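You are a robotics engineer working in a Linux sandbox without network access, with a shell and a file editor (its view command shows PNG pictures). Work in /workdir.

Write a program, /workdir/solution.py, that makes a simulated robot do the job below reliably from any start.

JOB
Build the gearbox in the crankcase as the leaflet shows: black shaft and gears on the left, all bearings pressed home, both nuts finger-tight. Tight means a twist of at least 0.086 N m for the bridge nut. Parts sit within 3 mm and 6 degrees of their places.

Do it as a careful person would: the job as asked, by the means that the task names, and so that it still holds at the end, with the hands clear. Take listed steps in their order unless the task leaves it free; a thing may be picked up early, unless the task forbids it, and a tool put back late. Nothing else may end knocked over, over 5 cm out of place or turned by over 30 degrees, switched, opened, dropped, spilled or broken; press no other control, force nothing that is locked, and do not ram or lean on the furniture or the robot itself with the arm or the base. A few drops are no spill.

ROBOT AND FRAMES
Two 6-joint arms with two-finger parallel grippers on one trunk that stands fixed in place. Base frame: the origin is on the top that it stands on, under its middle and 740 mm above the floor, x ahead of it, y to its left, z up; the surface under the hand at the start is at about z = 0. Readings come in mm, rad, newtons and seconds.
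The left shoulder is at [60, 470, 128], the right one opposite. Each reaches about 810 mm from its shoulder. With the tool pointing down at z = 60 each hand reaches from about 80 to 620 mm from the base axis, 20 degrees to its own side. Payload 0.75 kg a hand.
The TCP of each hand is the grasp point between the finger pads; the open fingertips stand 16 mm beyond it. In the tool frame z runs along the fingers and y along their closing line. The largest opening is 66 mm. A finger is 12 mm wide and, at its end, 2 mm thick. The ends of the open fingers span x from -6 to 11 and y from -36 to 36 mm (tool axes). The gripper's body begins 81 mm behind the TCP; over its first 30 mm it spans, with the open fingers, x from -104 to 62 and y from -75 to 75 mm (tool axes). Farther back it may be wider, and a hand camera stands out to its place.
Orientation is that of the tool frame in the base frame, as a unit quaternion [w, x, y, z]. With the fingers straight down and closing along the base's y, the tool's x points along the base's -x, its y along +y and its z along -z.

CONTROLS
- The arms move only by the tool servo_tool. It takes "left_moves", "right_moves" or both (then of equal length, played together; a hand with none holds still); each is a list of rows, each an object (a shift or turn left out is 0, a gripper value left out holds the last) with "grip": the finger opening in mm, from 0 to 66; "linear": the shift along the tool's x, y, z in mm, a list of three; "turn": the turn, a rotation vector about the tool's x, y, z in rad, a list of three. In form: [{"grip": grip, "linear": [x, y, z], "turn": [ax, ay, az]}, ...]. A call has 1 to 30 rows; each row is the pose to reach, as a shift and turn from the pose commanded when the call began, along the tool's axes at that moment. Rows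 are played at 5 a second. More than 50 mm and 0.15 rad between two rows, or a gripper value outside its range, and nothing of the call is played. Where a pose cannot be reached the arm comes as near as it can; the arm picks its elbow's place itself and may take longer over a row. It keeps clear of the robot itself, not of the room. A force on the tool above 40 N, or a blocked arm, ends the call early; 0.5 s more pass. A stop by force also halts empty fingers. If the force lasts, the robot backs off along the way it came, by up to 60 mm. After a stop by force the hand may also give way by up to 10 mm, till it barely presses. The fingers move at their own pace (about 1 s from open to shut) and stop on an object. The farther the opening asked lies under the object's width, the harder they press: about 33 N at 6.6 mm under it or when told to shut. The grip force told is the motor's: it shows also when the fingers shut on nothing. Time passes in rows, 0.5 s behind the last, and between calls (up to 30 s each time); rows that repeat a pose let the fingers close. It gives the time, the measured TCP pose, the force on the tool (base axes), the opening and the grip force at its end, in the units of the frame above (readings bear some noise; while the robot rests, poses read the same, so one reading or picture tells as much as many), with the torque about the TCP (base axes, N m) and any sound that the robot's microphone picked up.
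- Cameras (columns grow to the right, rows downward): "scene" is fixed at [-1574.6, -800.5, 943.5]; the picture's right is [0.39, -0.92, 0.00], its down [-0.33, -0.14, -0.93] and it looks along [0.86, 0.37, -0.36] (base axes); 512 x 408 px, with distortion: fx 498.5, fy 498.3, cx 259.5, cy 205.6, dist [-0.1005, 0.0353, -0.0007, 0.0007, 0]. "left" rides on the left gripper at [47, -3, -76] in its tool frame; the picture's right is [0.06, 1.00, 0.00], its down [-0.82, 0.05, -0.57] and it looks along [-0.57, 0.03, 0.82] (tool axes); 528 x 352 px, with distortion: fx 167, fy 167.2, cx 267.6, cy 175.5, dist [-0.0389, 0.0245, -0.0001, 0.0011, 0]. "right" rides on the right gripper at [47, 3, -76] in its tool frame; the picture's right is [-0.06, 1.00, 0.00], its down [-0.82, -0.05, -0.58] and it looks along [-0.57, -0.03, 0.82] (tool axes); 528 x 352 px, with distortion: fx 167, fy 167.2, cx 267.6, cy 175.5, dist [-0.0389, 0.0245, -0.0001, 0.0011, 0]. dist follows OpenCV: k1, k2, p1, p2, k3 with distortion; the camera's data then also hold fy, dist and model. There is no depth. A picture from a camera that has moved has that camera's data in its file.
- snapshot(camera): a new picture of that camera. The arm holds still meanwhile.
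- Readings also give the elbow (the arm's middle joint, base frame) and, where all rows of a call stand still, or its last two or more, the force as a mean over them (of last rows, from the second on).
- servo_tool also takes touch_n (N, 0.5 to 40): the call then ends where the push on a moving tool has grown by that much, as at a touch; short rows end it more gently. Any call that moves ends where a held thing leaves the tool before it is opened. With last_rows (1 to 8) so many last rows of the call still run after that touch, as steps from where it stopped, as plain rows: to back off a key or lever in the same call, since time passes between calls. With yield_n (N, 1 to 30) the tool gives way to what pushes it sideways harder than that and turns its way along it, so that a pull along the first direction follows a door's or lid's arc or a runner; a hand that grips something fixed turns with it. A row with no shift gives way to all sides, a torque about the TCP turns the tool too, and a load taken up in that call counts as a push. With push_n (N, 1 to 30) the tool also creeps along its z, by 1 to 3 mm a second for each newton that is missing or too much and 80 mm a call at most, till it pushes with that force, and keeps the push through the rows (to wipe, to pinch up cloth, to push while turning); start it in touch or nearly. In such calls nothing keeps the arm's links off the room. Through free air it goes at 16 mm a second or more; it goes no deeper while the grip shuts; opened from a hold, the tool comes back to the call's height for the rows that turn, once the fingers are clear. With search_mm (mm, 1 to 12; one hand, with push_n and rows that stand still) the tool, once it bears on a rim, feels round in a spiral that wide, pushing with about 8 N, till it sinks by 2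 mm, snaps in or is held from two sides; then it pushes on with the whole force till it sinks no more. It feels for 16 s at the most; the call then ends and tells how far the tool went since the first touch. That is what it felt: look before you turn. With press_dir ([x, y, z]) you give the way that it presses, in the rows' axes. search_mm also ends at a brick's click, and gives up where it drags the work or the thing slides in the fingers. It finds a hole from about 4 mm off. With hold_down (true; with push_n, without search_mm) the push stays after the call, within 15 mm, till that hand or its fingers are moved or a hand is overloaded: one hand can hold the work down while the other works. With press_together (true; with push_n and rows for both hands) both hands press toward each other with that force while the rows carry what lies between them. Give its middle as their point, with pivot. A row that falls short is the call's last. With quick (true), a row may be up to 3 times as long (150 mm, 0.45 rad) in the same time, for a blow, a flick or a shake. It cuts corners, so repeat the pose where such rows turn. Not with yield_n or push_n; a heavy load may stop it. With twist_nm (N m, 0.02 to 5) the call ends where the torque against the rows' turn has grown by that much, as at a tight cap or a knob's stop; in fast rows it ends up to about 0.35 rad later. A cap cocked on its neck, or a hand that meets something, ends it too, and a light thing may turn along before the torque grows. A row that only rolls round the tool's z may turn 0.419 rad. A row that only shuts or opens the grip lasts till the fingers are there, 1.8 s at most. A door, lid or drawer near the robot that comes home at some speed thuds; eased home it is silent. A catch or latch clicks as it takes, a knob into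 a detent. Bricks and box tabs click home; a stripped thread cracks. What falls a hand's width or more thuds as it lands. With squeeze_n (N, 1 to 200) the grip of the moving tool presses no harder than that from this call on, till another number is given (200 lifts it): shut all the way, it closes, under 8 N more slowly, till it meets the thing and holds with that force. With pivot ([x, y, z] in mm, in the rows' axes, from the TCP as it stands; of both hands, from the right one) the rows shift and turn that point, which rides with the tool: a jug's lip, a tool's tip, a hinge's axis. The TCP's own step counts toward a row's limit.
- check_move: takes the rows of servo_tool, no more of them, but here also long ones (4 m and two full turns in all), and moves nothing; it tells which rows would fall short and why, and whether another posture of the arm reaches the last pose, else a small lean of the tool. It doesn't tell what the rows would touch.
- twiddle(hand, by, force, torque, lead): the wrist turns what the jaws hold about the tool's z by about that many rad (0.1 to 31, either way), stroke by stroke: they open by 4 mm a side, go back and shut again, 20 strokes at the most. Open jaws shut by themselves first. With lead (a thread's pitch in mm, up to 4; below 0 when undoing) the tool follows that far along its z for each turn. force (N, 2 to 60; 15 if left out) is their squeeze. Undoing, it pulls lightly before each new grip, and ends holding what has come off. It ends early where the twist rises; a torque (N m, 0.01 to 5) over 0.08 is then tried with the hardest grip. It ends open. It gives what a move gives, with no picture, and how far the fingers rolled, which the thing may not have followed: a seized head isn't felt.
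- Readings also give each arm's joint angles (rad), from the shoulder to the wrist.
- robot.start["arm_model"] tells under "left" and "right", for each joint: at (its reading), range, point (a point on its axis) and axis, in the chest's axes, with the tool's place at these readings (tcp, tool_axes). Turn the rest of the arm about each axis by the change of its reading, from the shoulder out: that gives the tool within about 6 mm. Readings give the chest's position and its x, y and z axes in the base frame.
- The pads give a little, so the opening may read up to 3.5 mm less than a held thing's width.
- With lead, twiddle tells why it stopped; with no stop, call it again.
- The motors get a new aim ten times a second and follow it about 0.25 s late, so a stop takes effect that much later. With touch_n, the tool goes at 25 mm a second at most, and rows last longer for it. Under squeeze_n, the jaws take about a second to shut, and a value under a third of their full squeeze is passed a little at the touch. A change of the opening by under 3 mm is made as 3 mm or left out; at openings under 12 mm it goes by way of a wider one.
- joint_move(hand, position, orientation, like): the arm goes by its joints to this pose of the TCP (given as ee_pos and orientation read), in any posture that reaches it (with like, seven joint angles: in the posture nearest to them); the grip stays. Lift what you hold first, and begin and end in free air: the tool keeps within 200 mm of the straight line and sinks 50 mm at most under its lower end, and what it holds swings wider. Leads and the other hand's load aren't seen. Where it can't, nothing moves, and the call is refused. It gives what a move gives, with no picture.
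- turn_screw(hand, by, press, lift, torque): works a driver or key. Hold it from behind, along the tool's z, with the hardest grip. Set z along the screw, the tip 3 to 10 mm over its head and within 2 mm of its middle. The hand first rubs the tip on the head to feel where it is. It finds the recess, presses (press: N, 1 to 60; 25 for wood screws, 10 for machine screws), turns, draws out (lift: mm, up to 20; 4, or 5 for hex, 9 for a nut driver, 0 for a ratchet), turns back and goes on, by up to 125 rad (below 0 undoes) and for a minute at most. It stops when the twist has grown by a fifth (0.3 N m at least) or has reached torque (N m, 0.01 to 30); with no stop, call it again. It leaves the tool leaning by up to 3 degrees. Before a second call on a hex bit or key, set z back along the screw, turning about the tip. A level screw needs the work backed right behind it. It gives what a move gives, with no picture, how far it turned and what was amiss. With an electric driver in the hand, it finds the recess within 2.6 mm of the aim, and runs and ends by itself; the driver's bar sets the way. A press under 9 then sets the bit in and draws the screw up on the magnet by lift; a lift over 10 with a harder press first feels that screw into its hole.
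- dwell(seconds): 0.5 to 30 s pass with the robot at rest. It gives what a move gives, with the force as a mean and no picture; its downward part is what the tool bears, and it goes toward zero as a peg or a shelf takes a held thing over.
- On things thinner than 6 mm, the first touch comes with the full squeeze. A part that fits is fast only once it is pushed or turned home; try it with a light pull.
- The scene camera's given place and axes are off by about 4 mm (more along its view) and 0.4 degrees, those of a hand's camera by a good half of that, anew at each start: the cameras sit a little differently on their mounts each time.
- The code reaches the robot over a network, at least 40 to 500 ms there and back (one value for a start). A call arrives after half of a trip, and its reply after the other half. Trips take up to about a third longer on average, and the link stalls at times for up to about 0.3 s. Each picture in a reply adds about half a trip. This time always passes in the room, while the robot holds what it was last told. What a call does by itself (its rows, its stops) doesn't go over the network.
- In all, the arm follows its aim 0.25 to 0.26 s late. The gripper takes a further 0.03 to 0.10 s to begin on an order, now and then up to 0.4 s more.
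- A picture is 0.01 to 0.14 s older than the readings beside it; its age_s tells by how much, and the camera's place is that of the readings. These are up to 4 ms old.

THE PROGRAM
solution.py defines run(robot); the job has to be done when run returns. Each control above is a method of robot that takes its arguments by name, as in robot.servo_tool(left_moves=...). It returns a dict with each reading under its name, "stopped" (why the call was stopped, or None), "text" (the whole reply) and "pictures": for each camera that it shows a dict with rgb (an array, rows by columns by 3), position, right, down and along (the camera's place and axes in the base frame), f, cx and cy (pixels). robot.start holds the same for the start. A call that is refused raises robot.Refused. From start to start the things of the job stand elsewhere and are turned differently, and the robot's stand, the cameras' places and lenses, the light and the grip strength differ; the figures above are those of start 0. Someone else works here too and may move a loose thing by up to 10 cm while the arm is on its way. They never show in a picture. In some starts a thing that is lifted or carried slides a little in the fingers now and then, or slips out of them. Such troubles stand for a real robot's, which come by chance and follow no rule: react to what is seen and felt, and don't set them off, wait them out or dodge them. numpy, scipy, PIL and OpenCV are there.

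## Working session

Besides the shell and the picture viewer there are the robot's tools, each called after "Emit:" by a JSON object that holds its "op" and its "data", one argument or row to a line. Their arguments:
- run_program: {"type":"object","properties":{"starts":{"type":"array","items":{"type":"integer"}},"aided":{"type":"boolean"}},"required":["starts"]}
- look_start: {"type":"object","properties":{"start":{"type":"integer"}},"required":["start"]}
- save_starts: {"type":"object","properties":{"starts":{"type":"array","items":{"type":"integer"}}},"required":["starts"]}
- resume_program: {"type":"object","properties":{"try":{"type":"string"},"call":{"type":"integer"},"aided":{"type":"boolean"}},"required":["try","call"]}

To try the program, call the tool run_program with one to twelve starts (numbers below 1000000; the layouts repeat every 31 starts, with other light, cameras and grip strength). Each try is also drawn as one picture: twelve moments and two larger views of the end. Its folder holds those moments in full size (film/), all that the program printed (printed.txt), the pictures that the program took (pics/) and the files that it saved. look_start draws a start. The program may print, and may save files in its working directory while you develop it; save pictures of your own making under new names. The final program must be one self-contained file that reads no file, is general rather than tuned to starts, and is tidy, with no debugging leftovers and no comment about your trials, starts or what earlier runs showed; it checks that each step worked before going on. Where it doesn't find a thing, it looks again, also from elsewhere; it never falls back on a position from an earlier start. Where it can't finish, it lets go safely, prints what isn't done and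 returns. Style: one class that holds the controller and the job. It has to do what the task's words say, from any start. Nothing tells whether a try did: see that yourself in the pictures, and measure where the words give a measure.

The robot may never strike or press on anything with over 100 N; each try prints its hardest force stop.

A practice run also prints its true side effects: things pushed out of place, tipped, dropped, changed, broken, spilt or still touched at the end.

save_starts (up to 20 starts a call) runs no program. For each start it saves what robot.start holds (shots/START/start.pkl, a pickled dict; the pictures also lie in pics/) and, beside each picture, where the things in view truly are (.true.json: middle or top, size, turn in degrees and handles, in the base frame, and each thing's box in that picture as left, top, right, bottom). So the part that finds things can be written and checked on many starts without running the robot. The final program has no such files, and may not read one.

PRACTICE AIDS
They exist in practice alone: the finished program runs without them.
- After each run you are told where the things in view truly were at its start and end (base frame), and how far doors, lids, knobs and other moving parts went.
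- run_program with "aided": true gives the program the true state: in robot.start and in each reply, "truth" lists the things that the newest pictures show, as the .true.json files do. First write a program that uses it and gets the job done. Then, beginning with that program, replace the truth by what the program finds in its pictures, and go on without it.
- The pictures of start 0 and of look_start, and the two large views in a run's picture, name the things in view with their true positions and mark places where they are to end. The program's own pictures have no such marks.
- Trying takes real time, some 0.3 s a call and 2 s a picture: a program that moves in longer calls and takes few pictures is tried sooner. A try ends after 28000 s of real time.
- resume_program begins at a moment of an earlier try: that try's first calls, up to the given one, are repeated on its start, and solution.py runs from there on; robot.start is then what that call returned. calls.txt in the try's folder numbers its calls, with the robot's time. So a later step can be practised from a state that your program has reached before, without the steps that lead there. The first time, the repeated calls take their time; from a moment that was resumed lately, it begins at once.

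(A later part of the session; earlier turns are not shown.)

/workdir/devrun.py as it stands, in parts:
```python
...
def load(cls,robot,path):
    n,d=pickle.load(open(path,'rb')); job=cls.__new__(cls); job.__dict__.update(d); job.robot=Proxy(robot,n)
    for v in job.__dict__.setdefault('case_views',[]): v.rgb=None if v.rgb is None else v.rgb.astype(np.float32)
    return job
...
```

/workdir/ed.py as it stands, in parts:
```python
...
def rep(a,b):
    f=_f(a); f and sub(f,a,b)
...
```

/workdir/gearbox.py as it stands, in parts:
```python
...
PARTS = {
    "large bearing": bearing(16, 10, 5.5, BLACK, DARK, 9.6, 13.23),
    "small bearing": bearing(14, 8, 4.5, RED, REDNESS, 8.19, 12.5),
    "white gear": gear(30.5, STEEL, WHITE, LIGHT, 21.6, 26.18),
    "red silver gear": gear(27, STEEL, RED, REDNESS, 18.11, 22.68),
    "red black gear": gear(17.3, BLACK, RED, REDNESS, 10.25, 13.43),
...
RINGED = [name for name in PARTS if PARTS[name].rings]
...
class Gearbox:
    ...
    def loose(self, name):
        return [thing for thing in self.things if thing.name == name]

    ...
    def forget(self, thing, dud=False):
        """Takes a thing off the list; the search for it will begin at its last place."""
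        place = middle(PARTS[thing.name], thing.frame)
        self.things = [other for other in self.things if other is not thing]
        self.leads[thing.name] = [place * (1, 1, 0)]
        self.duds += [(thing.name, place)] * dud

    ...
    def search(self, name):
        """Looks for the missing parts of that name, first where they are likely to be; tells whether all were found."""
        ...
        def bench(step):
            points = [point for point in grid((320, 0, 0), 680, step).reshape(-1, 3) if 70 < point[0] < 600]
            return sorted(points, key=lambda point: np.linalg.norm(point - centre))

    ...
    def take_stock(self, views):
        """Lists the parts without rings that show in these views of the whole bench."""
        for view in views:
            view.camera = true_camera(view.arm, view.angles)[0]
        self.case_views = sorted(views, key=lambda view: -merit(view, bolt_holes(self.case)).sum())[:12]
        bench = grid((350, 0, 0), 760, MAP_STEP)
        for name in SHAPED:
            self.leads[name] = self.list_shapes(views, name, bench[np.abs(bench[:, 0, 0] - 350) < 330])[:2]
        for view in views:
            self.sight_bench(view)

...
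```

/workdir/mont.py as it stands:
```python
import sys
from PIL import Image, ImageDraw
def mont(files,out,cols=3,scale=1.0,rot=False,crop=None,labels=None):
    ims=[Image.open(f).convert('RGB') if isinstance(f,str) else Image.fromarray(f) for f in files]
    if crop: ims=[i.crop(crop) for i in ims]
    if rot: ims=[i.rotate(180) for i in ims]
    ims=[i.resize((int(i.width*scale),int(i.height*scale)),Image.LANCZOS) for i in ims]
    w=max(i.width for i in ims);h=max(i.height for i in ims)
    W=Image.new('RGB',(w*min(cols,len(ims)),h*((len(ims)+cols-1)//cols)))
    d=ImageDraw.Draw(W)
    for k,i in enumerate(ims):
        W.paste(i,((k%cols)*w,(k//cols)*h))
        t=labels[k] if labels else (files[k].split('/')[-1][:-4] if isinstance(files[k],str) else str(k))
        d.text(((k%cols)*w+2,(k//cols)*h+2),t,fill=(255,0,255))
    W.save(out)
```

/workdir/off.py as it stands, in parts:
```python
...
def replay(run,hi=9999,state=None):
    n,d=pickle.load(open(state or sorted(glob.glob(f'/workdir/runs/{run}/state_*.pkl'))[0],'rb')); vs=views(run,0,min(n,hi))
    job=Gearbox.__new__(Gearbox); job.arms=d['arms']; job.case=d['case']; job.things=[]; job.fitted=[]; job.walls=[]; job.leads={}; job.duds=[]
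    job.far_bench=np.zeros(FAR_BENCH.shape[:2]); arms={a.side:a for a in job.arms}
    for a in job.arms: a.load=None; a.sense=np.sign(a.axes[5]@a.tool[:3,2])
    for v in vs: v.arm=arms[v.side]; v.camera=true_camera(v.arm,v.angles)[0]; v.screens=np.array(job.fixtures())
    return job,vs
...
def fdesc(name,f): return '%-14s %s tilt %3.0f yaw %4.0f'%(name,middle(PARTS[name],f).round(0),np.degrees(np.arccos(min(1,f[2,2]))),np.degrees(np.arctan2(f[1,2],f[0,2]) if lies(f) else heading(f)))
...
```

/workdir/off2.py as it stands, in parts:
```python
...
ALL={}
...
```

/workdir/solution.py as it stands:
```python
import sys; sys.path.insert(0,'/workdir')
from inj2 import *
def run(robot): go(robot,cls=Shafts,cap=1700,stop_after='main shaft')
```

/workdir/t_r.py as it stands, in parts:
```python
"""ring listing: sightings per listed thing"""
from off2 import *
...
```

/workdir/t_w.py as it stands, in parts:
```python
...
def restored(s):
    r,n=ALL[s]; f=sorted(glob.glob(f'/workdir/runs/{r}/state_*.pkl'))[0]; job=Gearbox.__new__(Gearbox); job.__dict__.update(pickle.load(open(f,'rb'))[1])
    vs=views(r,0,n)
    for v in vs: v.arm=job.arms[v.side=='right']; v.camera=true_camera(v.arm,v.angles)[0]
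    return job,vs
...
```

```bash
cd /workdir; cat vw.py; cat dev.py | head -150
```

```text
import pickle,glob,numpy as np,cv2
from gearbox import *
from mont import mont
np.set_printoptions(linewidth=200,suppress=True,precision=2)
def getv(f):
    d=pickle.load(open(f,'rb')); v=Record(**d); v.img=v.rgb; v.rgb=v.rgb.astype(np.float32); v.colours=against_bench(v.rgb); v.clear=clear_of_fingers(v)
    if 'screens' not in d: v.screens=np.array([solid(pose(600*Z),50,600)]+([] if v.case is None else [solid(v.case@pose((0,s,t)),r,t) for s in(STUD_Y,-STUD_Y) for r,t in((10,100),(4,124))]))
    return v
def views(run,lo=0,hi=9999): return [getv(f) for f in sorted(glob.glob(f'/workdir/runs/{run}/views/*.pkl')) if lo<=int(f[-8:-4])<=hi]
def show(vs,cols=3,scale=1,crop=None,out='/workdir/v/a.png'): mont([v.img for v in vs],out,cols=cols,scale=scale,rot=True,crop=crop,labels=[str(v.n) for v in vs])
if __name__=='__main__':
    import sys
    a=sys.argv; vs=views(a[1],int(a[2]),int(a[3])); mode=a[4] if len(a)>4 else ''
    if mode=='z': show(vs,cols=4,scale=1.9,crop=(165,60,365,250))
    elif mode=='s': show(vs,cols=4,scale=.72)
    else: show(vs)
    print([v.n for v in vs])
def fixed(v,spread=(1,1,1,.003,.003,.003)):
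    rays=track_bolt_holes(v,v.case,4)
    if len(rays)>=2: v.camera,miss=refine_camera(v,np.array(list(rays.values())),bolt_holes(v.case)[list(rays)],list(spread))
    return len(rays)
def overlay(v,pts,S=4,half=45,gamma=.7,centre=None,others=()):
    px=project(v,pts); c=np.rint((px.min(0)+px.max(0))/2 if centre is None else centre).astype(int)
    M=np.float32([[S,0,(half-c[0])*S],[0,S,(half-c[1])*S]])
    im=cv2.warpAffine((255*(v.rgb/255)**gamma).astype(np.uint8),M,(2*half*S,2*half*S),flags=cv2.INTER_CUBIC)
    for P,col in [(pts,(255,0,255))]+list(others):
        for p in (project(v,P)-c+half)*S: cv2.circle(im,tuple(int(x) for x in np.rint(p)),1,col,-1)
    im=np.ascontiguousarray(im[::-1,::-1]); cv2.putText(im,str(v.n),(3,14),0,.5,(255,0,255)); return im
def sheet(ims,cols=4,out='/workdir/v/a.png'):
    ims=list(ims); ims+=[np.zeros_like(ims[0])]*(-len(ims)%cols)
    cv2.imwrite(out,np.vstack([np.hstack(ims[i:i+cols]) for i in range(0,len(ims),cols)])[...,::-1])
"""dev wrapper for whole runs: logs, keeps views, saves a state before each attempt; can resume."""
import sys,glob,traceback
from devrun import *
from gearbox import *
import gearbox
np.set_printoptions(precision=1)
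TN={'large bearing':'large bearing','small bearing':'small bearing','spacer':'brass spacer','white gear':'white ringed silver gear','sprocket':'front sprocket','nut':'bridge nut','bridge':'bearing bridge','main shaft':'main shaft','output shaft':'output shaft','board':'board'}
for c in('red','yellow','blue'):
    for b in('silver','black'): TN[f'{c} {b} gear']=f'{c} ringed {b} gear'
def truth(job,name): return [(t['centre'],t.get('tilt'),t.get('yaw')) for t in (job.robot.truth or []) if TN[name] in t['name']]
def fdesc(name,f): return '%s %s tilt %.0f yaw %.0f'%(name,middle(PARTS[name],f).round(1),np.degrees(np.arccos(min(1,f[2,2]))),np.degrees(np.arctan2(f[1,2],f[0,2]) if lies(f) else heading(f)))
class Dev(Gearbox):
    verbose=False; resumed=False
    cap=2500
    def call(s,*a,**k):
        if s.robot.t>s.cap: raise SystemExit('time cap')
        return Gearbox.call(s,*a,**k)
    def L(s,*a): log(s.robot.n,'t=%.0f'%s.robot.t,*a)
    def explore(s):
        if s.resumed: return
        t=time.process_time(); Gearbox.explore(s); s.L('EXPLORED cpu %.0f'%(time.process_time()-t),'case',s.case[:3,3],'missing',[k for k in PARTS if s.missing(k)])
        for t in s.things: log('    ',fdesc(t.name,t.frame))
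    def lay_out(s,steps):
        if s.resumed:
            for step in steps: step.frame=s.case@step.place
        else: Gearbox.lay_out(s,steps)
    def attempt(s,action,*a):
        if action.__name__ not in('fit','clear_fallen'): return Gearbox.attempt(s,action,*a)
        step=a[0]; key=(action.__name__,step.name,round(step.place[1,3]))
        s.__dict__.setdefault('done_keys',[])
        if key in s.done_keys: return True
        def logged(step):
            t=time.process_time(); s.L('BEGIN',*key)
            try: action(step)
            except Failure as f: s.L('FAILURE',f,truth(s,step.name)); raise
            s.L('OK',*key,'cpu %.0f'%(time.process_time()-t),truth(s,step.name) if key[0]=='fit' else '')
        save(s,str(key)); ok=Gearbox.attempt(s,logged,step)
        if ok: s.done_keys.append(key)
        return ok
    def strays(s,name,point,half,*a,**k):
        n=s.robot.n; t=time.process_time(); r=Gearbox.strays(s,name,point,half,*a,**k)
        s.L('  strays',n,name,point,half,'cpu %.0f'%(time.process_time()-t),' ; '.join('%.2f %s'%(sc,fdesc(name,f)[len(name):]) for sc,f in r[:3]),'TRUE',truth(s,name)); return r
    def scan(s,name,points,swings):
        if s.missing(name): s.L('  scan',name,len(points))
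        Gearbox.scan(s,name,points,swings)
    def take(s,thing,way,yaw):
        s.L('take',way.arm.side,fdesc(thing.name,thing.frame),'grip yaw %.2f lean %.2f'%(wrap(yaw),way.lean)); Gearbox.take(s,thing,way,yaw); s.L('  width %.1f'%way.arm.width)
    def put_down(s,arm,frame,yaw):
        s.L('put_down',arm.side,fdesc(arm.load.name,frame)); Gearbox.put_down(s,arm,frame,yaw)
    def measure_load(s,a,v):
        old=a.held; ok=Gearbox.measure_load(s,a,v); h=a.held
        s.L('  held',*((h[:3,3]-old[:3,3],np.degrees(turn_vector(h[:3,:3]@old[:3,:3].T))) if ok else ('NOT SEEN',)),'mid',middle(PARTS[a.load.name],invert(a.fix)@s.tool(a)@h)-s.case[:3,3],truth(s,a.load.name)); return ok
    def sink(s,arm,goal,heights,*a):
        h=Gearbox.sink(s,arm,goal,heights,*a); s.L('  sink to %.1f of %.1f'%(h,heights[-1] if len(heights) else 0),arm.force,carry(s.tool(arm),arm.tip)[:2]-carry(arm.fix@goal,arm.tip)[:2]); return h
    def push(s,arm,goal,force):
        Gearbox.push(s,arm,goal,force); s.L('  push',arm.side,force,'snapped',s.snapped)
    def roll(s,arm,angle,*a,**k):
        a0=arm.angles[5]; r=Gearbox.roll(s,arm,angle,*a,**k); s.L('  roll %.2f got %.2f'%(angle,(arm.angles[5]-a0)*arm.sense),k,'w %.1f'%arm.width,'F',arm.force,'tq',s.reply[arm.side+'_torque'],s.tool(arm)[:3,3]-s.case[:3,3],truth(s,'nut')); return r
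    def inspect(s,arm,step,*a,**k):
        f=Gearbox.inspect(s,arm,step,*a,**k); s.L('  inspect',None if f is None else (f[:3,3],'tilt %.0f'%np.degrees(tilt_of(f))));return f
    def look_at(s,point,*a,**k):
        v=Gearbox.look_at(s,point,*a,**k); hasattr(s,'done_keys') and s.L('  look_at',point,v and v.arm.side); return v
    def travel(s,arm,goal,*a,**k):
        ok=Gearbox.travel(s,arm,goal,*a,**k)
        if not ok and 'room' not in k: s.L('  travel FAILED',arm.side,goal[:3,3],arm.force)
        return ok
def go(robot,state=None,cls=Dev,**attrs):
    if state: job=load(cls,robot,'/workdir/runs/'+state); job.resumed=True; [setattr(a,'sense',np.sign(a.axes[5]@a.tool[:3,2])) for a in job.arms]
    else: job=cls(Proxy(robot))
    job.__dict__.update(attrs); keep_views(job)
    try: job.run()
    except (Exception,SystemExit): log(traceback.format_exc()); print(traceback.format_exc()[-600:])
    job.L('END'); save(job,'end'); return job
```

```bash
cd /workdir; grep -n -i -E "white|bridge" runs/060_start135/log.txt | cut -c1-220 | head -40; python3 - <<'EOF'
import re,glob
from gearbox import PARTS,RINGED
n=0
for d in sorted(glob.glob('/workdir/runs/0[4-9]*_start*')):
    try: T=open(d+'/log.txt').read()
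    except: continue
    if 'EXPLORED' not in T: continue
    n+=1
    L=[]
    for l in T.split('EXPLORED')[1].split('\n')[1:]:
        m=re.match(r'^     ([a-z ]+) \[(.*?)\] tilt (\S+)',l)
        if not m: break
        L.append((m.group(1),m.group(2)))
    for k in PARTS:
        P=[p for nm,p in L if nm==k]
        if len(P)>PARTS[k].count: print(d[-14:],k,P)
    m=re.search(r'missing (\[.*?\])',T)
    if m and m.group(1)!='[]': print(d[-14:],'missing',m.group(1))
print(n)
EOF
```

```text
1:89 t=222 EXPLORED cpu 62 case [273.8 -46.    0. ] missing ['bridge']
11:     white gear [ 260.5 -322.6    6. ] tilt 0 yaw -0
12:     white gear [ 505.5 -433.     6. ] tilt 0 yaw 0
28:89 t=222   scan bridge 2
35:104 t=286   scan bridge 27
90:228 t=587   strays 217 bridge [ 512.2 -398.2   45.4] 125 cpu 202 1.19  [ 509.5 -413.3    5.8] tilt 2 yaw 98 ; 0.63  [ 513.3 -413.1   21.5] tilt 15 yaw 95 ; 0.48  [ 518.6 -453.1   13.7] tilt 20 yaw 103 TRUE [([508.0, -
91:240 t=646   strays 228 bridge [ 509.5 -413.3    5.8] 18 cpu 22 1.33  [ 509.4 -413.2    5.4] tilt 0 yaw 98 ; 0.52  [ 519.2 -410.2   21.9] tilt 16 yaw 105 ; 0.43  [ 507.1 -405.4   15. ] tilt 5 yaw 95 TRUE [([508.0, -420
ns/043_start14 missing ['bridge']
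uns/043_start5 missing ['blue silver gear']
uns/044_start2 missing ['main shaft']
uns/044_start3 missing ['yellow silver gear', 'output shaft']
uns/045_start0 missing ['main shaft']
uns/045_start3 missing ['yellow silver gear']
uns/045_start4 missing ['output shaft']
uns/045_start5 missing ['blue silver gear']
uns/045_start7 missing ['spacer']
ns/048_start13 missing ['yellow black gear']
ns/048_start19 missing ['nut', 'main shaft']
ns/049_start13 missing ['yellow black gear']
ns/049_start15 missing ['blue silver gear']
uns/049_start3 missing ['yellow silver gear']
ns/050_start46 missing ['blue silver gear']
ns/050_start50 missing ['nut', 'main shaft']
ns/051_start44 missing ['yellow black gear']
ns/051_start50 missing ['nut', 'main shaft']
ns/056_start62 missing ['nut']
ns/056_start75 missing ['yellow black gear', 'main shaft']
ns/056_start77 missing ['blue silver gear']
ns/056_start81 missing ['nut', 'main shaft']
s/057_start106 missing ['yellow black gear']
s/057_start112 missing ['main shaft']
ns/057_start67 missing ['blue silver gear']
ns/058_start96 missing ['yellow silver gear']
ns/058_start99 missing ['sprocket', 'nut']
s/060_start135 white gear [' 260.5 -322.6    6. ', ' 505.5 -433.     6. ']
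s/060_start135 missing ['bridge']
s/060_start137 missing ['yellow black gear', 'bridge']
s/060_start139 missing ['blue silver gear']
s/060_start143 missing ['main shaft']
113
```

```bash
cd /workdir; cat src/55* src/60*
```

```text
    # Choosing the arm and its grip.

    def best_grip(self, way, site, solids, width=None):
        """The cost and the yaw of the best way to hold a part at a site, and on its way out of there."""
        arm, kind, best = way.arm, PARTS[site.name], (np.inf, None)
        hand = hand_balls(width or opening(site))
        for yaw in np.arange(0, 2 * np.pi - .01, np.pi if kind.length or abs(site.frame[2, 2]) < .7 else np.pi / 12):
            goal, lift = grip_pose(kind, site.frame, yaw, way, site.floor)
            if (carry(goal, BODY[:, :3])[:, 2] - BODY[:, 3]).min() < 8:
                continue
            out = way_out(site, goal)
            passing = [carry_balls(shifted(goal, out * up), hand) for up in np.arange(0, site.rise, 15)]
            gap = clearance(np.vstack(passing), solids)
            if site.slant and width is None:
                passing = [carry_balls(shifted(site.frame, out * up), balls_of(kind))
                           for up in np.arange(12, site.rise, 8)]
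                gap = min(gap, clearance(np.vstack(passing), solids) + 3)
            lean = np.arccos(min(1, -goal[2, 2]))
            cost = 20 / (gap + .5) + way.upright * lean ** 2 + .1 * lift ** 2 if gap > 0 else np.inf
            if cost < best[0]:
                low, high = (joint_angles(arm, shifted(goal, out * up)) for up in (0, site.rise - lift))
                if low is not None and high is not None:
                    best = min(best, (cost + strain(arm, high), yaw), key=lambda entry: entry[0])
        return best

    def fittings(self, step, leans):
        """The ways to put a part in its place, cheapest first."""
        solids, found = self.solids(), []
        for arm, lean in product(self.arms, leans):
            way = Record(arm=arm, lean=lean, depth=step.depth, upright=step.upright)
            cost, way.yaw = self.best_grip(way, step, solids)
            way.cost, way.upright = 2 * cost, 0
            if way.yaw is not None:
                found.append(way)
        if not found:
            raise Failure(f"the place of the {step.name} is out of reach")
        return sorted(found, key=lambda way: way.cost)

    def best_pick(self, site, ways, solids):
        """Of the ways to fit a part, the one that is best with picking it up at that site: cost, yaw, way."""
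        best = (np.inf, None, None)
        for way in ways:
            if way.cost < best[0]:
                cost, yaw = self.best_grip(way, site, solids)
                best = min(best, (cost + way.cost, yaw, way), key=lambda entry: entry[0])
        return best

    def free_spots(self, thing, tilt, giver, taker):
        """Poses on the bench with room for a thing at that tilt, those that suit both arms first."""
        kind, solids, found = PARTS[thing.name], self.solids(thing), []
        balls = balls_of(kind)
        for point in grid((270, 0, 0), 420, 30).reshape(-1, 3):
            reaches = [np.linalg.norm((point - arm.shoulder)[:2]) for arm in (giver, taker)]
            if 100 < point[0] < 450 and abs(point[1]) < 430 and 230 < min(reaches) and max(reaches) < 600:
                x, y, _ = point - giver.shoulder if toppled(thing) else taker.shoulder - point
                for yaw in np.arctan2(y, x) + np.array([0, .5, -.5] if kind.length or tilt else [0]):
                    frame = resting(kind, point, yaw, tilt)
                    gap = clearance(carry_balls(frame, balls), solids)
                    if gap > 12:
                        found.append((max(max(reaches), 380) + 2500 / min(gap, 60), frame))
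        return [frame for _, frame in sorted(found, key=lambda entry: entry[0])]

    def best_spot(self, thing, lift, ways):
        """Where to set down a thing that is held that way, to be fitted in one of these if any: cost, yaw, spot.

        A shaft is laid on its side where the grip allows it.
        A toppled part is turned a good way back and will fall the rest."""
        solids, best, tried = self.solids(thing), (np.inf, None, None), 0
        sideways = (ways or abs(lift.lean) >= SIDE_LEAN) if "shaft" in thing.name else thing.frame[2, 2] < -.6
        tilt = side_tilt(PARTS[thing.name]) if sideways else .55 * toppled(thing)
        for spot in self.free_spots(thing, tilt, lift.arm, (ways or [lift])[0].arm)[:60]:
            site = thing_of(thing.name, spot)
            cost, yaw = self.best_grip(lift, site, solids)
            if cost < best[0] - (ways[0].cost if ways else 0):
                cost += self.best_pick(site, ways, solids)[0] if ways else 0
                best = min(best, (cost, yaw, spot), key=lambda entry: entry[0])
            tried += best[0] < np.inf
            if tried > 10:
                break
        return best

    def lifts(self, site, depths, width=None):
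        """The ways to get at a site with either arm and at any lean, cheapest first, as (cost, yaw, way)."""
        ways = [Record(arm=arm, lean=lean, depth=depth, upright=3)
                for arm, lean, depth in product(self.arms, LEANS, depths)]
        picks = [(*self.best_grip(way, site, self.solids(site), width), way) for way in ways]
        return sorted((pick for pick in picks if pick[0] < np.inf), key=lambda pick: pick[0])

    def relay(self, thing, ways):
        """Brings a thing to a free spot from which it can be fitted in one of these ways, or at least to some spot."""
        depths = np.add(PARTS[thing.name].depth, (0, 14, -10) if thing.slant and "shaft" in thing.name else (0,))
        for onward, (_, yaw, lift) in product((ways, []), self.lifts(thing, depths)):
            _, down, spot = self.best_spot(thing, lift, onward)
            if spot is not None:
                self.take(thing, lift, yaw)
                self.put_down(lift.arm, spot, down)
                return
        self.forget(thing, dud=True)
        if thing.slant or self.examine(thing.name, thing.frame):
            self.drag(thing)
        raise Failure(f"the fingers could not get round the {thing.name}")

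    def fetch(self, step):
        """Takes the step's part into the hand that is to fit it; gives the way to fit it."""
        if not self.search(step.name) and not self.loose(step.name):
            self.duds = []
            raise Failure(f"the {step.name} was not found", ATTEMPTS // 2)
        ways = self.fittings(step, step.leans)
        picks = [(*self.best_pick(thing, ways, self.solids(thing)), thing) for thing in self.loose(step.name)]
        cost, yaw, way, thing = min(picks, key=lambda pick: (lowest(PARTS[step.name], pick[3].frame) < 20, pick[0]))
        if toppled(thing) or thing.vague:
            self.relay(thing, ways * thing.vague)
            raise Failure(f"the {step.name} had to be laid down anew")
        if cost > ways[0].cost + step.relay:
            self.relay(thing, ways)
            cost, yaw, way = self.best_pick(thing, ways, self.solids(thing))
        if way is None:
            raise Failure(f"the {step.name} lies awkwardly")
        self.take(thing, way, yaw)
        return way

    # Picking up and carrying.

    def tool(self, arm):
        return true_tool(arm, arm.angles)

    def withdraw(self, arm, rise, way=Z, **options):
        self.steer(arm, shifted(self.tool(arm), way * rise), stride=12, **options)

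    def take(self, thing, way, yaw):
        """Picks up a thing that is about where the list has it."""
        arm, kind = way.arm, PARTS[thing.name]
        depth, goal = kind.radius if lies(thing.frame) else way.depth, grip_pose(kind, thing.frame, yaw, way)[0]
        out, rise = way_out(thing, goal), max(thing.rise, depth + 15)
        if not self.travel(arm, shifted(goal, out * rise), grip=opening(thing)):
            raise Failure(f"the way to the {thing.name} is blocked")
        frame = measure(self.look(arm), kind, [shifted(thing.frame, shift) for shift in (0 * Z, *circle(6) * 4)], FLAT)
        if frame is not None and not thing.vague:
            thing.frame, goal = frame, grip_pose(kind, frame, yaw, way, thing.floor)[0]
        elif not (thing.slant or toppled(thing)):
            self.forget(thing, dud=True)
            raise Failure(f"the {thing.name} is not where it was")
        far, near = np.arange(depth + 23, thing.rise - 15, 15)[::-1], np.linspace(depth + 2, 0, 2 + int(depth / 15))
        for height in (*far, depth + 8, *near):
            lag = self.lower(arm, shifted(goal, (out - Z) * height), height)
        for tolerance in (.8, 1.5, 1.5):
            lag = self.lower(arm, goal, 0) if abs(lag[2]) > tolerance else lag
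        self.play(arm, [], grip=0, rest=3, squeeze_n=200)
        if -4.5 < arm.width - kind.width < 1.5 + 3 * toppled(thing):
            arm.load, arm.way, arm.held = thing, way, invert(self.tool(arm)) @ thing.frame
            arm.held[1, 3] = arm.midline
            self.withdraw(arm, thing.rise, out, **{"touch_n": 20} if thing.slant else {})
            if not thing.slant or self.tool(arm)[2, 3] > goal[2, 3] + thing.rise - 15:
                thing.floor, thing.rise, thing.slant = None, HOVER, False
                return
            self.steer(arm, goal, stride=12)
            self.unload(arm)
        self.play(arm, [], grip=opening(thing), rest=2)
        self.withdraw(arm, rise, out)
        self.forget(thing, dud=True)
        raise Failure(f"the {thing.name} could not be picked up")

    def drag(self, thing):
        """Draws a thing towards the open, with the shut fingertips pressed on it."""
        kind, solids = PARTS[thing.name], self.solids()
        centre, foot = middle(kind, thing.frame), lowest(kind, thing.frame)
        around = solids[solids[:, 14] - solids[:, 11] > foot + 3]
        shift = max(circle(16) * 25, key=lambda shift: gaps_to(centre + np.outer((.2, .5, 1), shift), around).sum())
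        site = thing_of(thing.name, pose(centre + Z * (centre[2] - foot)), rise=55, slant=True)
        for _, yaw, way in self.lifts(site, [0], SHUT)[:1]:
            arm, goal = way.arm, grip_pose(kind, site.frame, yaw, way)[0]
            out = way_out(site, goal)
            if self.travel(arm, shifted(goal, out * site.rise), grip=SHUT):
                arm.fix = pose()
                self.lower(arm, shifted(goal, (out - Z) * 30), 30)
                self.lower(arm, shifted(goal, (out - Z) * 8), 8)
                self.sink(arm, goal, (2, -2, -5, -8))
                self.shift(arm, shifted(self.tool(arm), shift), force=-4 * Z, stride=5, touch_n=15)
                self.withdraw(arm, site.rise, out)

    def carrying(self, arm, frame, yaw):
        """The tool's pose, about at this yaw to the frame, that holds its load in the frame's place."""
        axis = DOWN @ arm.held[:3, 2]
        tool = pose(axes=turn(Z * yaw) @ turn(unit(np.cross(axis, Z) + 1e-9) * np.arccos(min(1, axis[2]))) @ DOWN)
        if PARTS[arm.load.name].length:
            tool = pose(axes=turn(-Z * wrap(heading(tool @ arm.held), np.pi))) @ tool
        return frame @ shifted(tool, -(tool @ arm.held)[:3, 3])

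    def measure_load(self, arm, view):
        """Notes how the load sits in the fingers, where it may have swivelled or slid; tells whether it was seen."""
        kind, tool = PARTS[arm.load.name], view.camera @ invert(true_mount(arm))
        pads = tool @ pose((kind.pad, 0, TIP))
        frames = [shifted(pads @ pose(axes=turn(Y * swivel)) @ invert(pads) @ tool @ arm.held, -Z * slide)
                  for slide in (0, 4, 8) for swivel in (0, .25, -.25)]
        frame = measure(view, kind, frames, SHAFT_IN_HAND if "shaft" in arm.load.name else IN_HAND, pads)
        if frame is not None:
            arm.held = invert(tool) @ frame
            if kind.rings:
                arm.midline = (arm.midline + arm.held[1, 3]) / 2
        return frame is not None

    def bring(self, arm, frame, rise, yaw):
        """Carries the load to that height over the frame's place, looks at it, and gives the tool's goal."""
        if not self.travel(arm, self.carrying(arm, shifted(frame, Z * rise), yaw)):
            raise Failure(f"the way of the {arm.load.name} is blocked")
        self.measure_load(arm, self.sight_site(arm))
        return self.carrying(arm, frame, yaw)

    def unload(self, arm):
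        thing = arm.load
        thing.frame, arm.load, arm.tip = self.tool(arm) @ arm.held, None, TIP * Z
        return thing

    def let_go(self, arm, spare):
        """Opens the fingers by that much more than their load's width; gives the thing."""
        thing = self.unload(arm)
        self.play(arm, [], grip=min(OPEN, PARTS[thing.name].width + spare), rest=2)
        return thing

    def lose(self, arm):
        """After a slip: gives up the load. What the fingers have caught again is first lowered till it rests."""
        thing = self.unload(arm)
        self.forget(thing)
        if arm.width > 3:
            arm.fix, tool = pose(), self.tool(arm)
            sunk = self.sink(arm, tool, -np.arange(3, min(40, tip_height(tool, arm.width)), 3))
            self.play(arm, [], grip=opening(thing), rest=2)
            self.withdraw(arm, 30 - sunk)
        return thing

    def put_down(self, arm, frame, yaw):
        """Sets the load down on the bench."""
        goal = self.bring(arm, frame, HOVER, yaw)
        arm.fix = pose()
        self.sink(arm, goal, (6, max(-.5, 1 - tip_height(goal, arm.width))))
        thing = self.let_go(arm, 12)
        thing.frame = shifted(frame, (thing.frame - frame)[:3, 3] * (1, 1, 0))
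        self.withdraw(arm, HOVER)
        if thing.vague or tilt_of(frame) > .1 and "shaft" not in thing.name:
            self.forget(thing)

    def sight_site(self, arm):
        """Looks at the bolt holes from where the hand is, and notes the move that puts the arm's model right."""
        view = self.look(arm)
        rays, believed = track_bolt_holes(view, self.case, 4), view.camera
        if len(rays) >= 2:
            view.camera, _ = refine_camera(view, np.array(list(rays.values())), bolt_holes(self.case)[list(rays)],
                                           [1] * 3 + [.003] * 3)
        arm.fix = believed @ invert(view.camera)
        return view

    def sink(self, arm, goal, heights, turning=()):
        """Comes down through these heights over the goal till something is in the way; gives the height reached.

        At the heights for turning, the hand turns to and fro, so that splines find each other."""
        height = lag = 0
        for height in heights:
            for _ in range(3):
                lag = self.lower(arm, arm.fix @ goal, height)[2]
                if lag < LAG or arm.force[2] > BEARING:
                    break
            if height in turning:
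                before = self.tool(arm)[2, 3]
                self.roll(arm, .6, -.6, 0, pace=.11)
                lag += self.tool(arm)[2, 3] - before
            if lag > LAG:
                break
        return height + lag

    def push(self, arm, goal, force):
        """Presses straight down at the goal, slowly harder till something snaps, and lifts off."""
        goal = arm.fix @ goal
        self.lower(arm, goal, 6, 1.5)
        angles = self.reach(arm, goal)
        tool, axes, points = chain(arm, angles)
        load = -twists(axes, points, carry(tool, arm.tip))[2] / STIFFNESS
        start = arm.command + angles - arm.angles
        for level in np.arange(0, force - 1, 5):
            stopped = self.play(arm, [start + load * (level + more) for more in (2.5, 5)], rest=2)
            if stopped or self.snapped:
                break
        self.shift(arm, shifted(goal, 10 * Z), via=[] if stopped else [start], stride=10)
```

```bash
cd /workdir; cat src/65*; cat ed.py build.py lint.py mk.py
```

```text
    # Fitting the parts.

    def insert(self, way, step):
        """Lowers the load into its place. On a rim it tries again a little aside, on teeth a little turned.

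        A load that has swivelled far in the fingers needs a new grip."""
        arm, kind, height = way.arm, PARTS[step.name], step.rise
        self.bring(arm, step.frame, step.rise, way.yaw)
        splines, first = SPLINES if step.name == "sprocket" else [], arm.held
        for x, y in np.multiply(PROBES, step.probe):
            centred = self.carrying(arm, step.frame, way.yaw)
            goal = shifted(centred, (x * np.cross(centred[:3, 1], Z) + y * centred[:3, 1]) * (1, 1, 0))
            arm.tip = carry(arm.held, -Z * kind.height)
            release = max(step.release, (step.floor or 0) + .4 - tip_height(goal, kind.width))
            heights = np.r_[np.arange(step.entry + 12, height, 13)[::-1], step.entry + np.array([7, 2.5, -.5])]
            heights = np.r_[heights, splines if len(splines) else (step.entry - 3, step.entry - 6)]
            heights = np.r_[heights, [height for height in (42, 33, 24, 15, 11.5, 9, 5) if height < heights[-1] - 2]]
            heights = np.r_[heights[heights > release + 1.5], release]
            height = self.sink(arm, goal, heights, splines)
            if np.hypot(x, y) > 2 and release + step.slack < height < step.entry - 1.5:
                goal, height = centred, self.sink(arm, centred, np.r_[height, heights[heights < height]])
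            for twist in TWISTS:
                if not release + step.slack < height < step.mesh:
                    break
                self.withdraw(arm, 3)
                turned = step.frame @ pose(axes=turn(Z * twist)) @ invert(step.frame) @ goal
                height = self.sink(arm, turned, heights[heights < height + 2])
            if height < release + step.slack and self.sits_level(arm):
                return
            rise = max(6, step.entry + 15 - height)
            self.withdraw(arm, rise)
            self.measure_load(arm, self.sight_site(arm))
            height += rise
            if tilt_of(invert(first) @ arm.held) > (.07 if step.floor else .25):
                break
        self.withdraw(arm, max(0, step.rise - height))
        raise Failure(f"the {step.name} does not go in")

    def sits_level(self, arm):
        """Whether the load is still level; one that has met something off its middle swivels between the fingers."""
        kind = PARTS[arm.load.name]
        if not (kind.rings or kind.length) or not self.measure_load(arm, self.sight_site(arm)):
            return True
        return tilt_of(self.tool(arm) @ arm.held) < (.035 if kind.length else .17)

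    def inspect(self, arm, step):
        """The pose of the step's part against its place, if it shows on its axis there or has stuck somewhat higher."""
        level = [shifted(step.frame, Z * up) for up in np.arange(0, min(step.entry, 45) + 3, 4)]
        frame, share = best_fit([self.sight_site(arm)], PARTS[step.name], level, ASKEW if step.floor else ON_AXIS)
        return offset_of(step, frame) if share > PARTS[step.name].proof else None

    def check(self, step):
        """The same, once two views from different sides agree on it. Shafts are looked at slantwise."""
        offsets, height = [], max(step.rise + 10, 165 - step.frame[2, 3])
        for swing in (.9, -.9, 0, 2.0, -2.0):
            view = self.look_at(step.frame[:3, 3], swing, height=height, lean=.35 * ("shaft" in step.name))
            offset = view and self.inspect(view.arm, step)
            if offset is not None:
                if any(abs(offset[2, 3] - other[2, 3]) < 3 for other in offsets):
                    return offset
                offsets.append(offset)
        return None

    def review(self, arm, step):
        """The same for a part that the hand has just left; one view will do if it shows the part home."""
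        offset = None if "shaft" in step.name else self.inspect(arm, step)
        if offset is None or not (PARTS[step.name].rings or offset[2, 3] < 1.5):
            offset = self.check(step)
        if offset is None:
            raise Failure(f"the {step.name} does not show in its place")
        return offset

    def press(self, step, offset, force):
        """Presses a part down with both fingertips, one of them on its high side. Gives its new offset."""
        kind, way = PARTS[step.name], self.fittings(step, [0])[0]
        arm, yaw = way.arm, way.yaw
        if tilt_of(offset) > .08 and not kind.length:
            yaw += wrap(np.arctan2(offset[1, 2], offset[0, 2]) + np.pi / 2 - yaw, np.pi)
        goal = grip_pose(kind, shifted(step.frame, Z * max(offset[2, 3], 0)), yaw, Record(depth=0, lean=0))[0]
        width = SHUT if "shaft" in step.name else np.clip(kind.width - 10, 18, 26)
        if self.travel(arm, shifted(goal, Z * 25), grip=width):
            self.sight_site(arm)
            self.push(arm, goal, force)
            self.withdraw(arm, 15)
        return self.review(arm, step)

    def tighten(self, step, offset):
        """Runs a nut down its stud, stroke by stroke, till it twice withstands the torque. Gives its new offset."""
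        kind, way, stops = PARTS[step.name], self.fittings(step, [0])[0], 0
        arm, top, goal = way.arm, np.clip(offset[2, 3], 0, 8), grip_pose(kind, step.frame, way.yaw, way)[0]
        goal = goal @ pose(axes=turn(-Z * (STROKE / 2 + arm.sense * self.reach(arm, goal)[5])))
        if not self.travel(arm, shifted(goal, Z * (top + 25)), grip=opening(step)):
            raise Failure("the way to the nut is blocked")
        self.sight_site(arm)
        self.lower(arm, arm.fix @ goal, top + 14, top + 7, top + 2)
        for _ in range(14):
            start, seated = arm.command[5], top < .1
            for _ in range(4):
                if np.linalg.norm(self.lower(arm, arm.fix @ goal, top)) < 1.3:
                    break
            self.play(arm, [], grip=0, rest=3, squeeze_n=200 if seated else 20)
            if arm.width < kind.width - 4:
                break
            stroke, pace, torque = (2.5, .1, TORQUE) if seated else (STROKE, .4, TORQUE / 2)
            stopped = self.roll(arm, stroke, pace=pace, twist_nm=torque)
            stops = stops + 1 if stopped and "torque" in stopped and seated else 0
            top = 0 if stopped else max(0, top - STROKE * PITCH / 2 / np.pi)
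            self.play(arm, [], grip=opening(step), rest=2)
            if stops == 2:
                break
            self.roll(arm, (start - arm.command[5]) * arm.sense)
        self.play(arm, [], grip=opening(step), rest=2)
        self.withdraw(arm, 25)
        if stops < 2:
            raise Failure("the nut does not tighten")
        return self.review(arm, step)

    def set_in(self, step):
        """Fetches the step's part, puts it in and lets go. Gives its offset."""
        step.begun = False
        way = self.fetch(step)
        arm, step.begun, self.snapped = way.arm, True, False
        self.insert(way, step)
        self.forget(self.let_go(arm, 4 if step.floor else 7))
        self.withdraw(arm, max(step.depth + 15, step.rise - PARTS[step.name].height))
        return self.review(arm, step)

    def trace(self, step):
        """Finds out where the step's part has got to; gives its offset if that is its place or the way into it."""
        offset = self.check(step)
        if offset is None:
            self.search(step.name)
            for thing in self.loose(step.name):
                if offset_of(step, thing.frame) is not None:
                    self.forget(thing)
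                    return offset_of(step, thing.frame)
        return offset

    def fit(self, step):
        """Does one step of the leaflet, or what is left of it, and checks it."""
        offset = self.trace(step) if step.begun and self.missing(step.name) else None
        if offset is None:
            offset = self.set_in(step)
        if offset[2, 3] > step.stuck or tilt_of(offset) > step.askew:
            self.things.append(thing_of(step.name, step.frame @ offset, step.floor, max(20, step.rise - offset[2, 3])))
            raise Failure(f"the {step.name} has stuck on its way in")
        if step.name == "nut":
            offset = self.tighten(step, offset)
        elif step.floor:
            for force in (35, 45):
                offset = offset if self.snapped else self.press(step, offset, force)
            if not self.snapped:
                raise Failure(f"the {step.name} does not snap home")
        elif offset[2, 3] > 1.5 or tilt_of(offset) > .08:
            offset = self.press(step, offset, 15)
        if offset[2, 3] > 3.5:
            raise Failure(f"the {step.name} is not in its place")
        self.fitted.append(thing_of(step.name, step.frame))
def sub(p,a,b,n=1):
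    s=open(p).read(); assert a in s,(p,a); open(p,'w').write(s.replace(a,b) if n==0 else s.replace(a,b,n))
def cut(p,a,b,new):
    s=open(p).read(); i=s.index(a); j=len(s) if b is None else s.index(b,i); open(p,'w').write(s[:i]+new+s[j:])
N='/workdir/src/52_finding.py'
H,G,P,S,V,M,R,U,L,D,F,J=['/workdir/src/'+f for f in '10_head.py 20_geometry.py 22_parts.py 25_solids.py 30_vision.py 40_motion.py 45_routes.py 50_survey.py 55_planning.py 60_handling.py 65_fitting.py 70_job.py'.split()]
import glob as _g
def _f(a):
    fs=[f for f in sorted(_g.glob('/workdir/src/*.py')) if a in open(f).read()]
    if len(fs)!=1 or open(fs[0]).read().count(a)!=1: print('ANCHOR PROBLEM',len(fs),repr(a[:70])); return None
    return fs[0]
def rep(a,b):
    f=_f(a); f and sub(f,a,b)
def span(a,b,new):
    f=_f(a)
    if f:
        try: cut(f,a,b,new)
        except ValueError: print('END PROBLEM',repr(b))
import glob
open('/workdir/gearbox.py','w').write(''.join(open(f).read() for f in sorted(glob.glob('/workdir/src/*.py'))))
import ast,builtins,re,sys
src=open('/workdir/gearbox.py').read(); tree=ast.parse(src)
import importlib.util,symtable
top=symtable.symtable(src,'g','exec'); G={s.get_name() for s in top.get_symbols() if s.is_assigned() or s.is_imported() or s.is_namespace()}
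def walk(t):
    for s in t.get_symbols():
        if s.is_global() and s.is_referenced() and s.get_name() not in G and not hasattr(builtins,s.get_name()): print('UNDEFINED',s.get_name(),'in',t.get_name())
        if t.get_type()=='function' and s.is_local() and not s.is_referenced() and not s.is_free() and s.get_name() not in('_','self') and len(re.findall(r'\b'+re.escape(s.get_name())+r'\b',src))<2: print('unused local',s.get_name(),t.get_name())
    for c in t.get_children(): walk(c)
walk(top)
for g in sorted(G):
    if len(re.findall(r'\b'+g+r'\b',src))<2: print('unused global',g)
M={n.name for c in tree.body if isinstance(c,ast.ClassDef) for n in c.body if isinstance(n,ast.FunctionDef)}
A=set(re.findall(r'self\.(\w+)\(',src))
print('unknown methods',A-M,'unused',{m for m in M if not re.search(r'\.'+m+r'\b',src)})
print('long lines',sum(len(l)>125 for l in src.split('\n')),'lines',src.count('\n'))
"""solution.py = the program plus the logging wrapper, in one file"""
import sys
g=open('gearbox.py').read(); r=open('devrun.py').read(); d=open('dev.py').read()
for x in ('from devrun import *\n','from gearbox import *\n','import gearbox\n'): d=d.replace(x,'')
open('solution.py','w').write(g+'\n\n'+r+'\n'+d+'\ndef run(robot): go(robot,cap=%s)\n'%(sys.argv[1] if len(sys.argv)>1 else 2800))
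```

```bash
cd /workdir; grep -l Traceback runs/0[5-9]*/log.txt | while read f; do echo $f; grep -A30 Traceback $f | grep -E "Error|Exit" | head -2; done; cat > e2.py <<'EOF'
from ed import *
rep('''        """Lists the parts without rings that show in these views of the whole bench."""
''','''        """Lists the parts without rings that show in these views of the whole bench.

        Of ringed parts that are listed too often, those seen least are dropped first."""
        marks = [id(mark) for seen in self.sightings for mark in seen.marks]
        for name in RINGED:
            for thing in sorted(self.loose(name), key=lambda thing: -marks.count(id(thing)))[PARTS[name].count:]:
                self.forget(thing)
''')
EOF
python3 e2.py; python3 build.py; python3 lint.py; sed -i 's/job.things=\[\]; job.fitted=\[\]/job.things=[]; job.sightings=[]; job.fitted=[]/' off.py; cat > t_x.py <<'EOF'
from off2 import *
r,hi=ALL[135]
n,d=pickle.load(open(sorted(glob.glob(f'/workdir/runs/{r}/state_*.pkl'))[0],'rb'))
job,vs=replay(r,hi); job.things=[t for t in d['things'] if PARTS[t.name].rings]; job.sightings=d['sightings']
marks=[id(m) for s in job.sightings for m in s.marks]
print([(t.name,marks.count(id(t))) for t in job.things])
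job.take_stock(vs)
for t in job.things: print(fdesc(t.name,t.frame))
EOF
python3 t_x.py
```

```text
runs/050_start31/log.txt
runs/050_start33/log.txt
runs/050_start34/log.txt
runs/050_start35/log.txt
runs/050_start36/log.txt
runs/050_start38/log.txt
runs/050_start41/log.txt
runs/050_start43/log.txt
runs/050_start45/log.txt
runs/050_start46/log.txt
runs/050_start47/log.txt
runs/050_start50/log.txt
runs/051_start32/log.txt
runs/051_start37/log.txt
runs/051_start44/log.txt
runs/051_start45/log.txt
runs/051_start48/log.txt
runs/051_start50/log.txt
runs/056_start75/log.txt
runs/058_start101/log.txt
    raise SystemExit('collected')
SystemExit: collected
runs/058_start102/log.txt
    raise SystemExit('collected')
SystemExit: collected
runs/058_start103/log.txt
    raise SystemExit('collected')
SystemExit: collected
runs/058_start104/log.txt
    raise SystemExit('collected')
SystemExit: collected
runs/058_start105/log.txt
    raise SystemExit('collected')
SystemExit: collected
runs/058_start107/log.txt
    raise SystemExit('collected')
SystemExit: collected
runs/058_start93/log.txt
    raise SystemExit('collected')
SystemExit: collected
runs/058_start94/log.txt
    raise SystemExit('collected')
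SystemExit: collected
runs/058_start95/log.txt
    raise SystemExit('collected')
SystemExit: collected
runs/058_start96/log.txt
    raise SystemExit('collected')
SystemExit: collected
runs/058_start98/log.txt
    raise SystemExit('collected')
SystemExit: collected
runs/058_start99/log.txt
runs/059_start125/log.txt
runs/059_start126/log.txt
    if action.__name__=='fit' and a[0].name==s.stop_after: raise SystemExit('stop')
SystemExit: stop
runs/059_start128/log.txt
    if action.__name__=='fit' and a[0].name==s.stop_after: raise SystemExit('stop')
SystemExit: stop
runs/059_start130/log.txt
runs/059_start131/log.txt
runs/060_start124/log.txt
    if action.__name__=='fit' and a[0].name==s.stop_after: raise SystemExit('stop')
SystemExit: stop
runs/060_start127/log.txt
    if action.__name__=='fit' and a[0].name==s.stop_after: raise SystemExit('stop')
SystemExit: stop
runs/060_start129/log.txt
runs/060_start132/log.txt
    if action.__name__=='fit' and a[0].name==s.stop_after: raise SystemExit('stop')
SystemExit: stop
runs/060_start133/log.txt
    if action.__name__=='fit' and a[0].name==s.stop_after: raise SystemExit('stop')
SystemExit: stop
runs/060_start135/log.txt
runs/060_start137/log.txt
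runs/060_start139/log.txt
runs/060_start140/log.txt
runs/060_start141/log.txt
    if action.__name__=='fit' and a[0].name==s.stop_after: raise SystemExit('stop')
SystemExit: stop
runs/060_start143/log.txt
unknown methods set() unused set()
long lines 0 lines 2137
[('red black gear', 7), ('large bearing', 7), ('yellow silver gear', 6), ('red silver gear', 4), ('large bearing', 5), ('blue black gear', 6), ('small bearing', 4), ('small bearing', 2), ('yellow black gear', 5), ('white gear', 5), ('white gear', 1), ('blue silver gear', 1)]
red black gear [226. 127.   6.] tilt   0 yaw   -0
large bearing  [316.  99.   5.] tilt   0 yaw   -0
yellow silver gear [149. -60.   6.] tilt   0 yaw   -0
red silver gear [ 299. -224.    6.] tilt   0 yaw   -0
large bearing  [235. 219.   5.] tilt   0 yaw   -0
blue black gear [133. 130.   6.] tilt   0 yaw   -0
small bearing  [364. 329.   4.] tilt   0 yaw   -0
small bearing  [319. 204.   4.] tilt   0 yaw    0
yellow black gear [201. 365.   6.] tilt   0 yaw    0
white gear     [ 260. -323.    6.] tilt   0 yaw   -0
blue silver gear [  61. -337.    6.] tilt   0 yaw   -0
board          [393. 139.   8.] tilt   0 yaw   90
bridge         [ 510. -413.    5.] tilt   0 yaw   98
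sprocket       [ 304. -506.    6.] tilt   0 yaw    2
main shaft     [393. 175.  49.] tilt   0 yaw    0
output shaft   [393. 105.  56.] tilt   0 yaw    0
spacer         [194. 301.   4.] tilt   0 yaw    0
spacer         [411. 253.   4.] tilt   0 yaw   -0
nut            [ 367. -397.    5.] tilt   0 yaw   -0
nut            [ 359. -436.    5.] tilt   0 yaw    0
```

```bash
cd /workdir; grep -l Traceback runs/0[5-9]*/log.txt | while read f; do grep -E "^[A-Za-z.]*(Error|Exit|Exception)" $f | head -1; done | sort | uniq -c; python3 -W error -c "import gearbox"; cp gearbox.py solution.py; cp -r src src_v10; grep -n -i -E "debug|start [0-9]|trial|run [0-9]|todo|open\(" solution.py
```

```text
     12 KeyError: ''
     11 SystemExit: collected
      7 SystemExit: stop
     17 SystemExit: time cap
```

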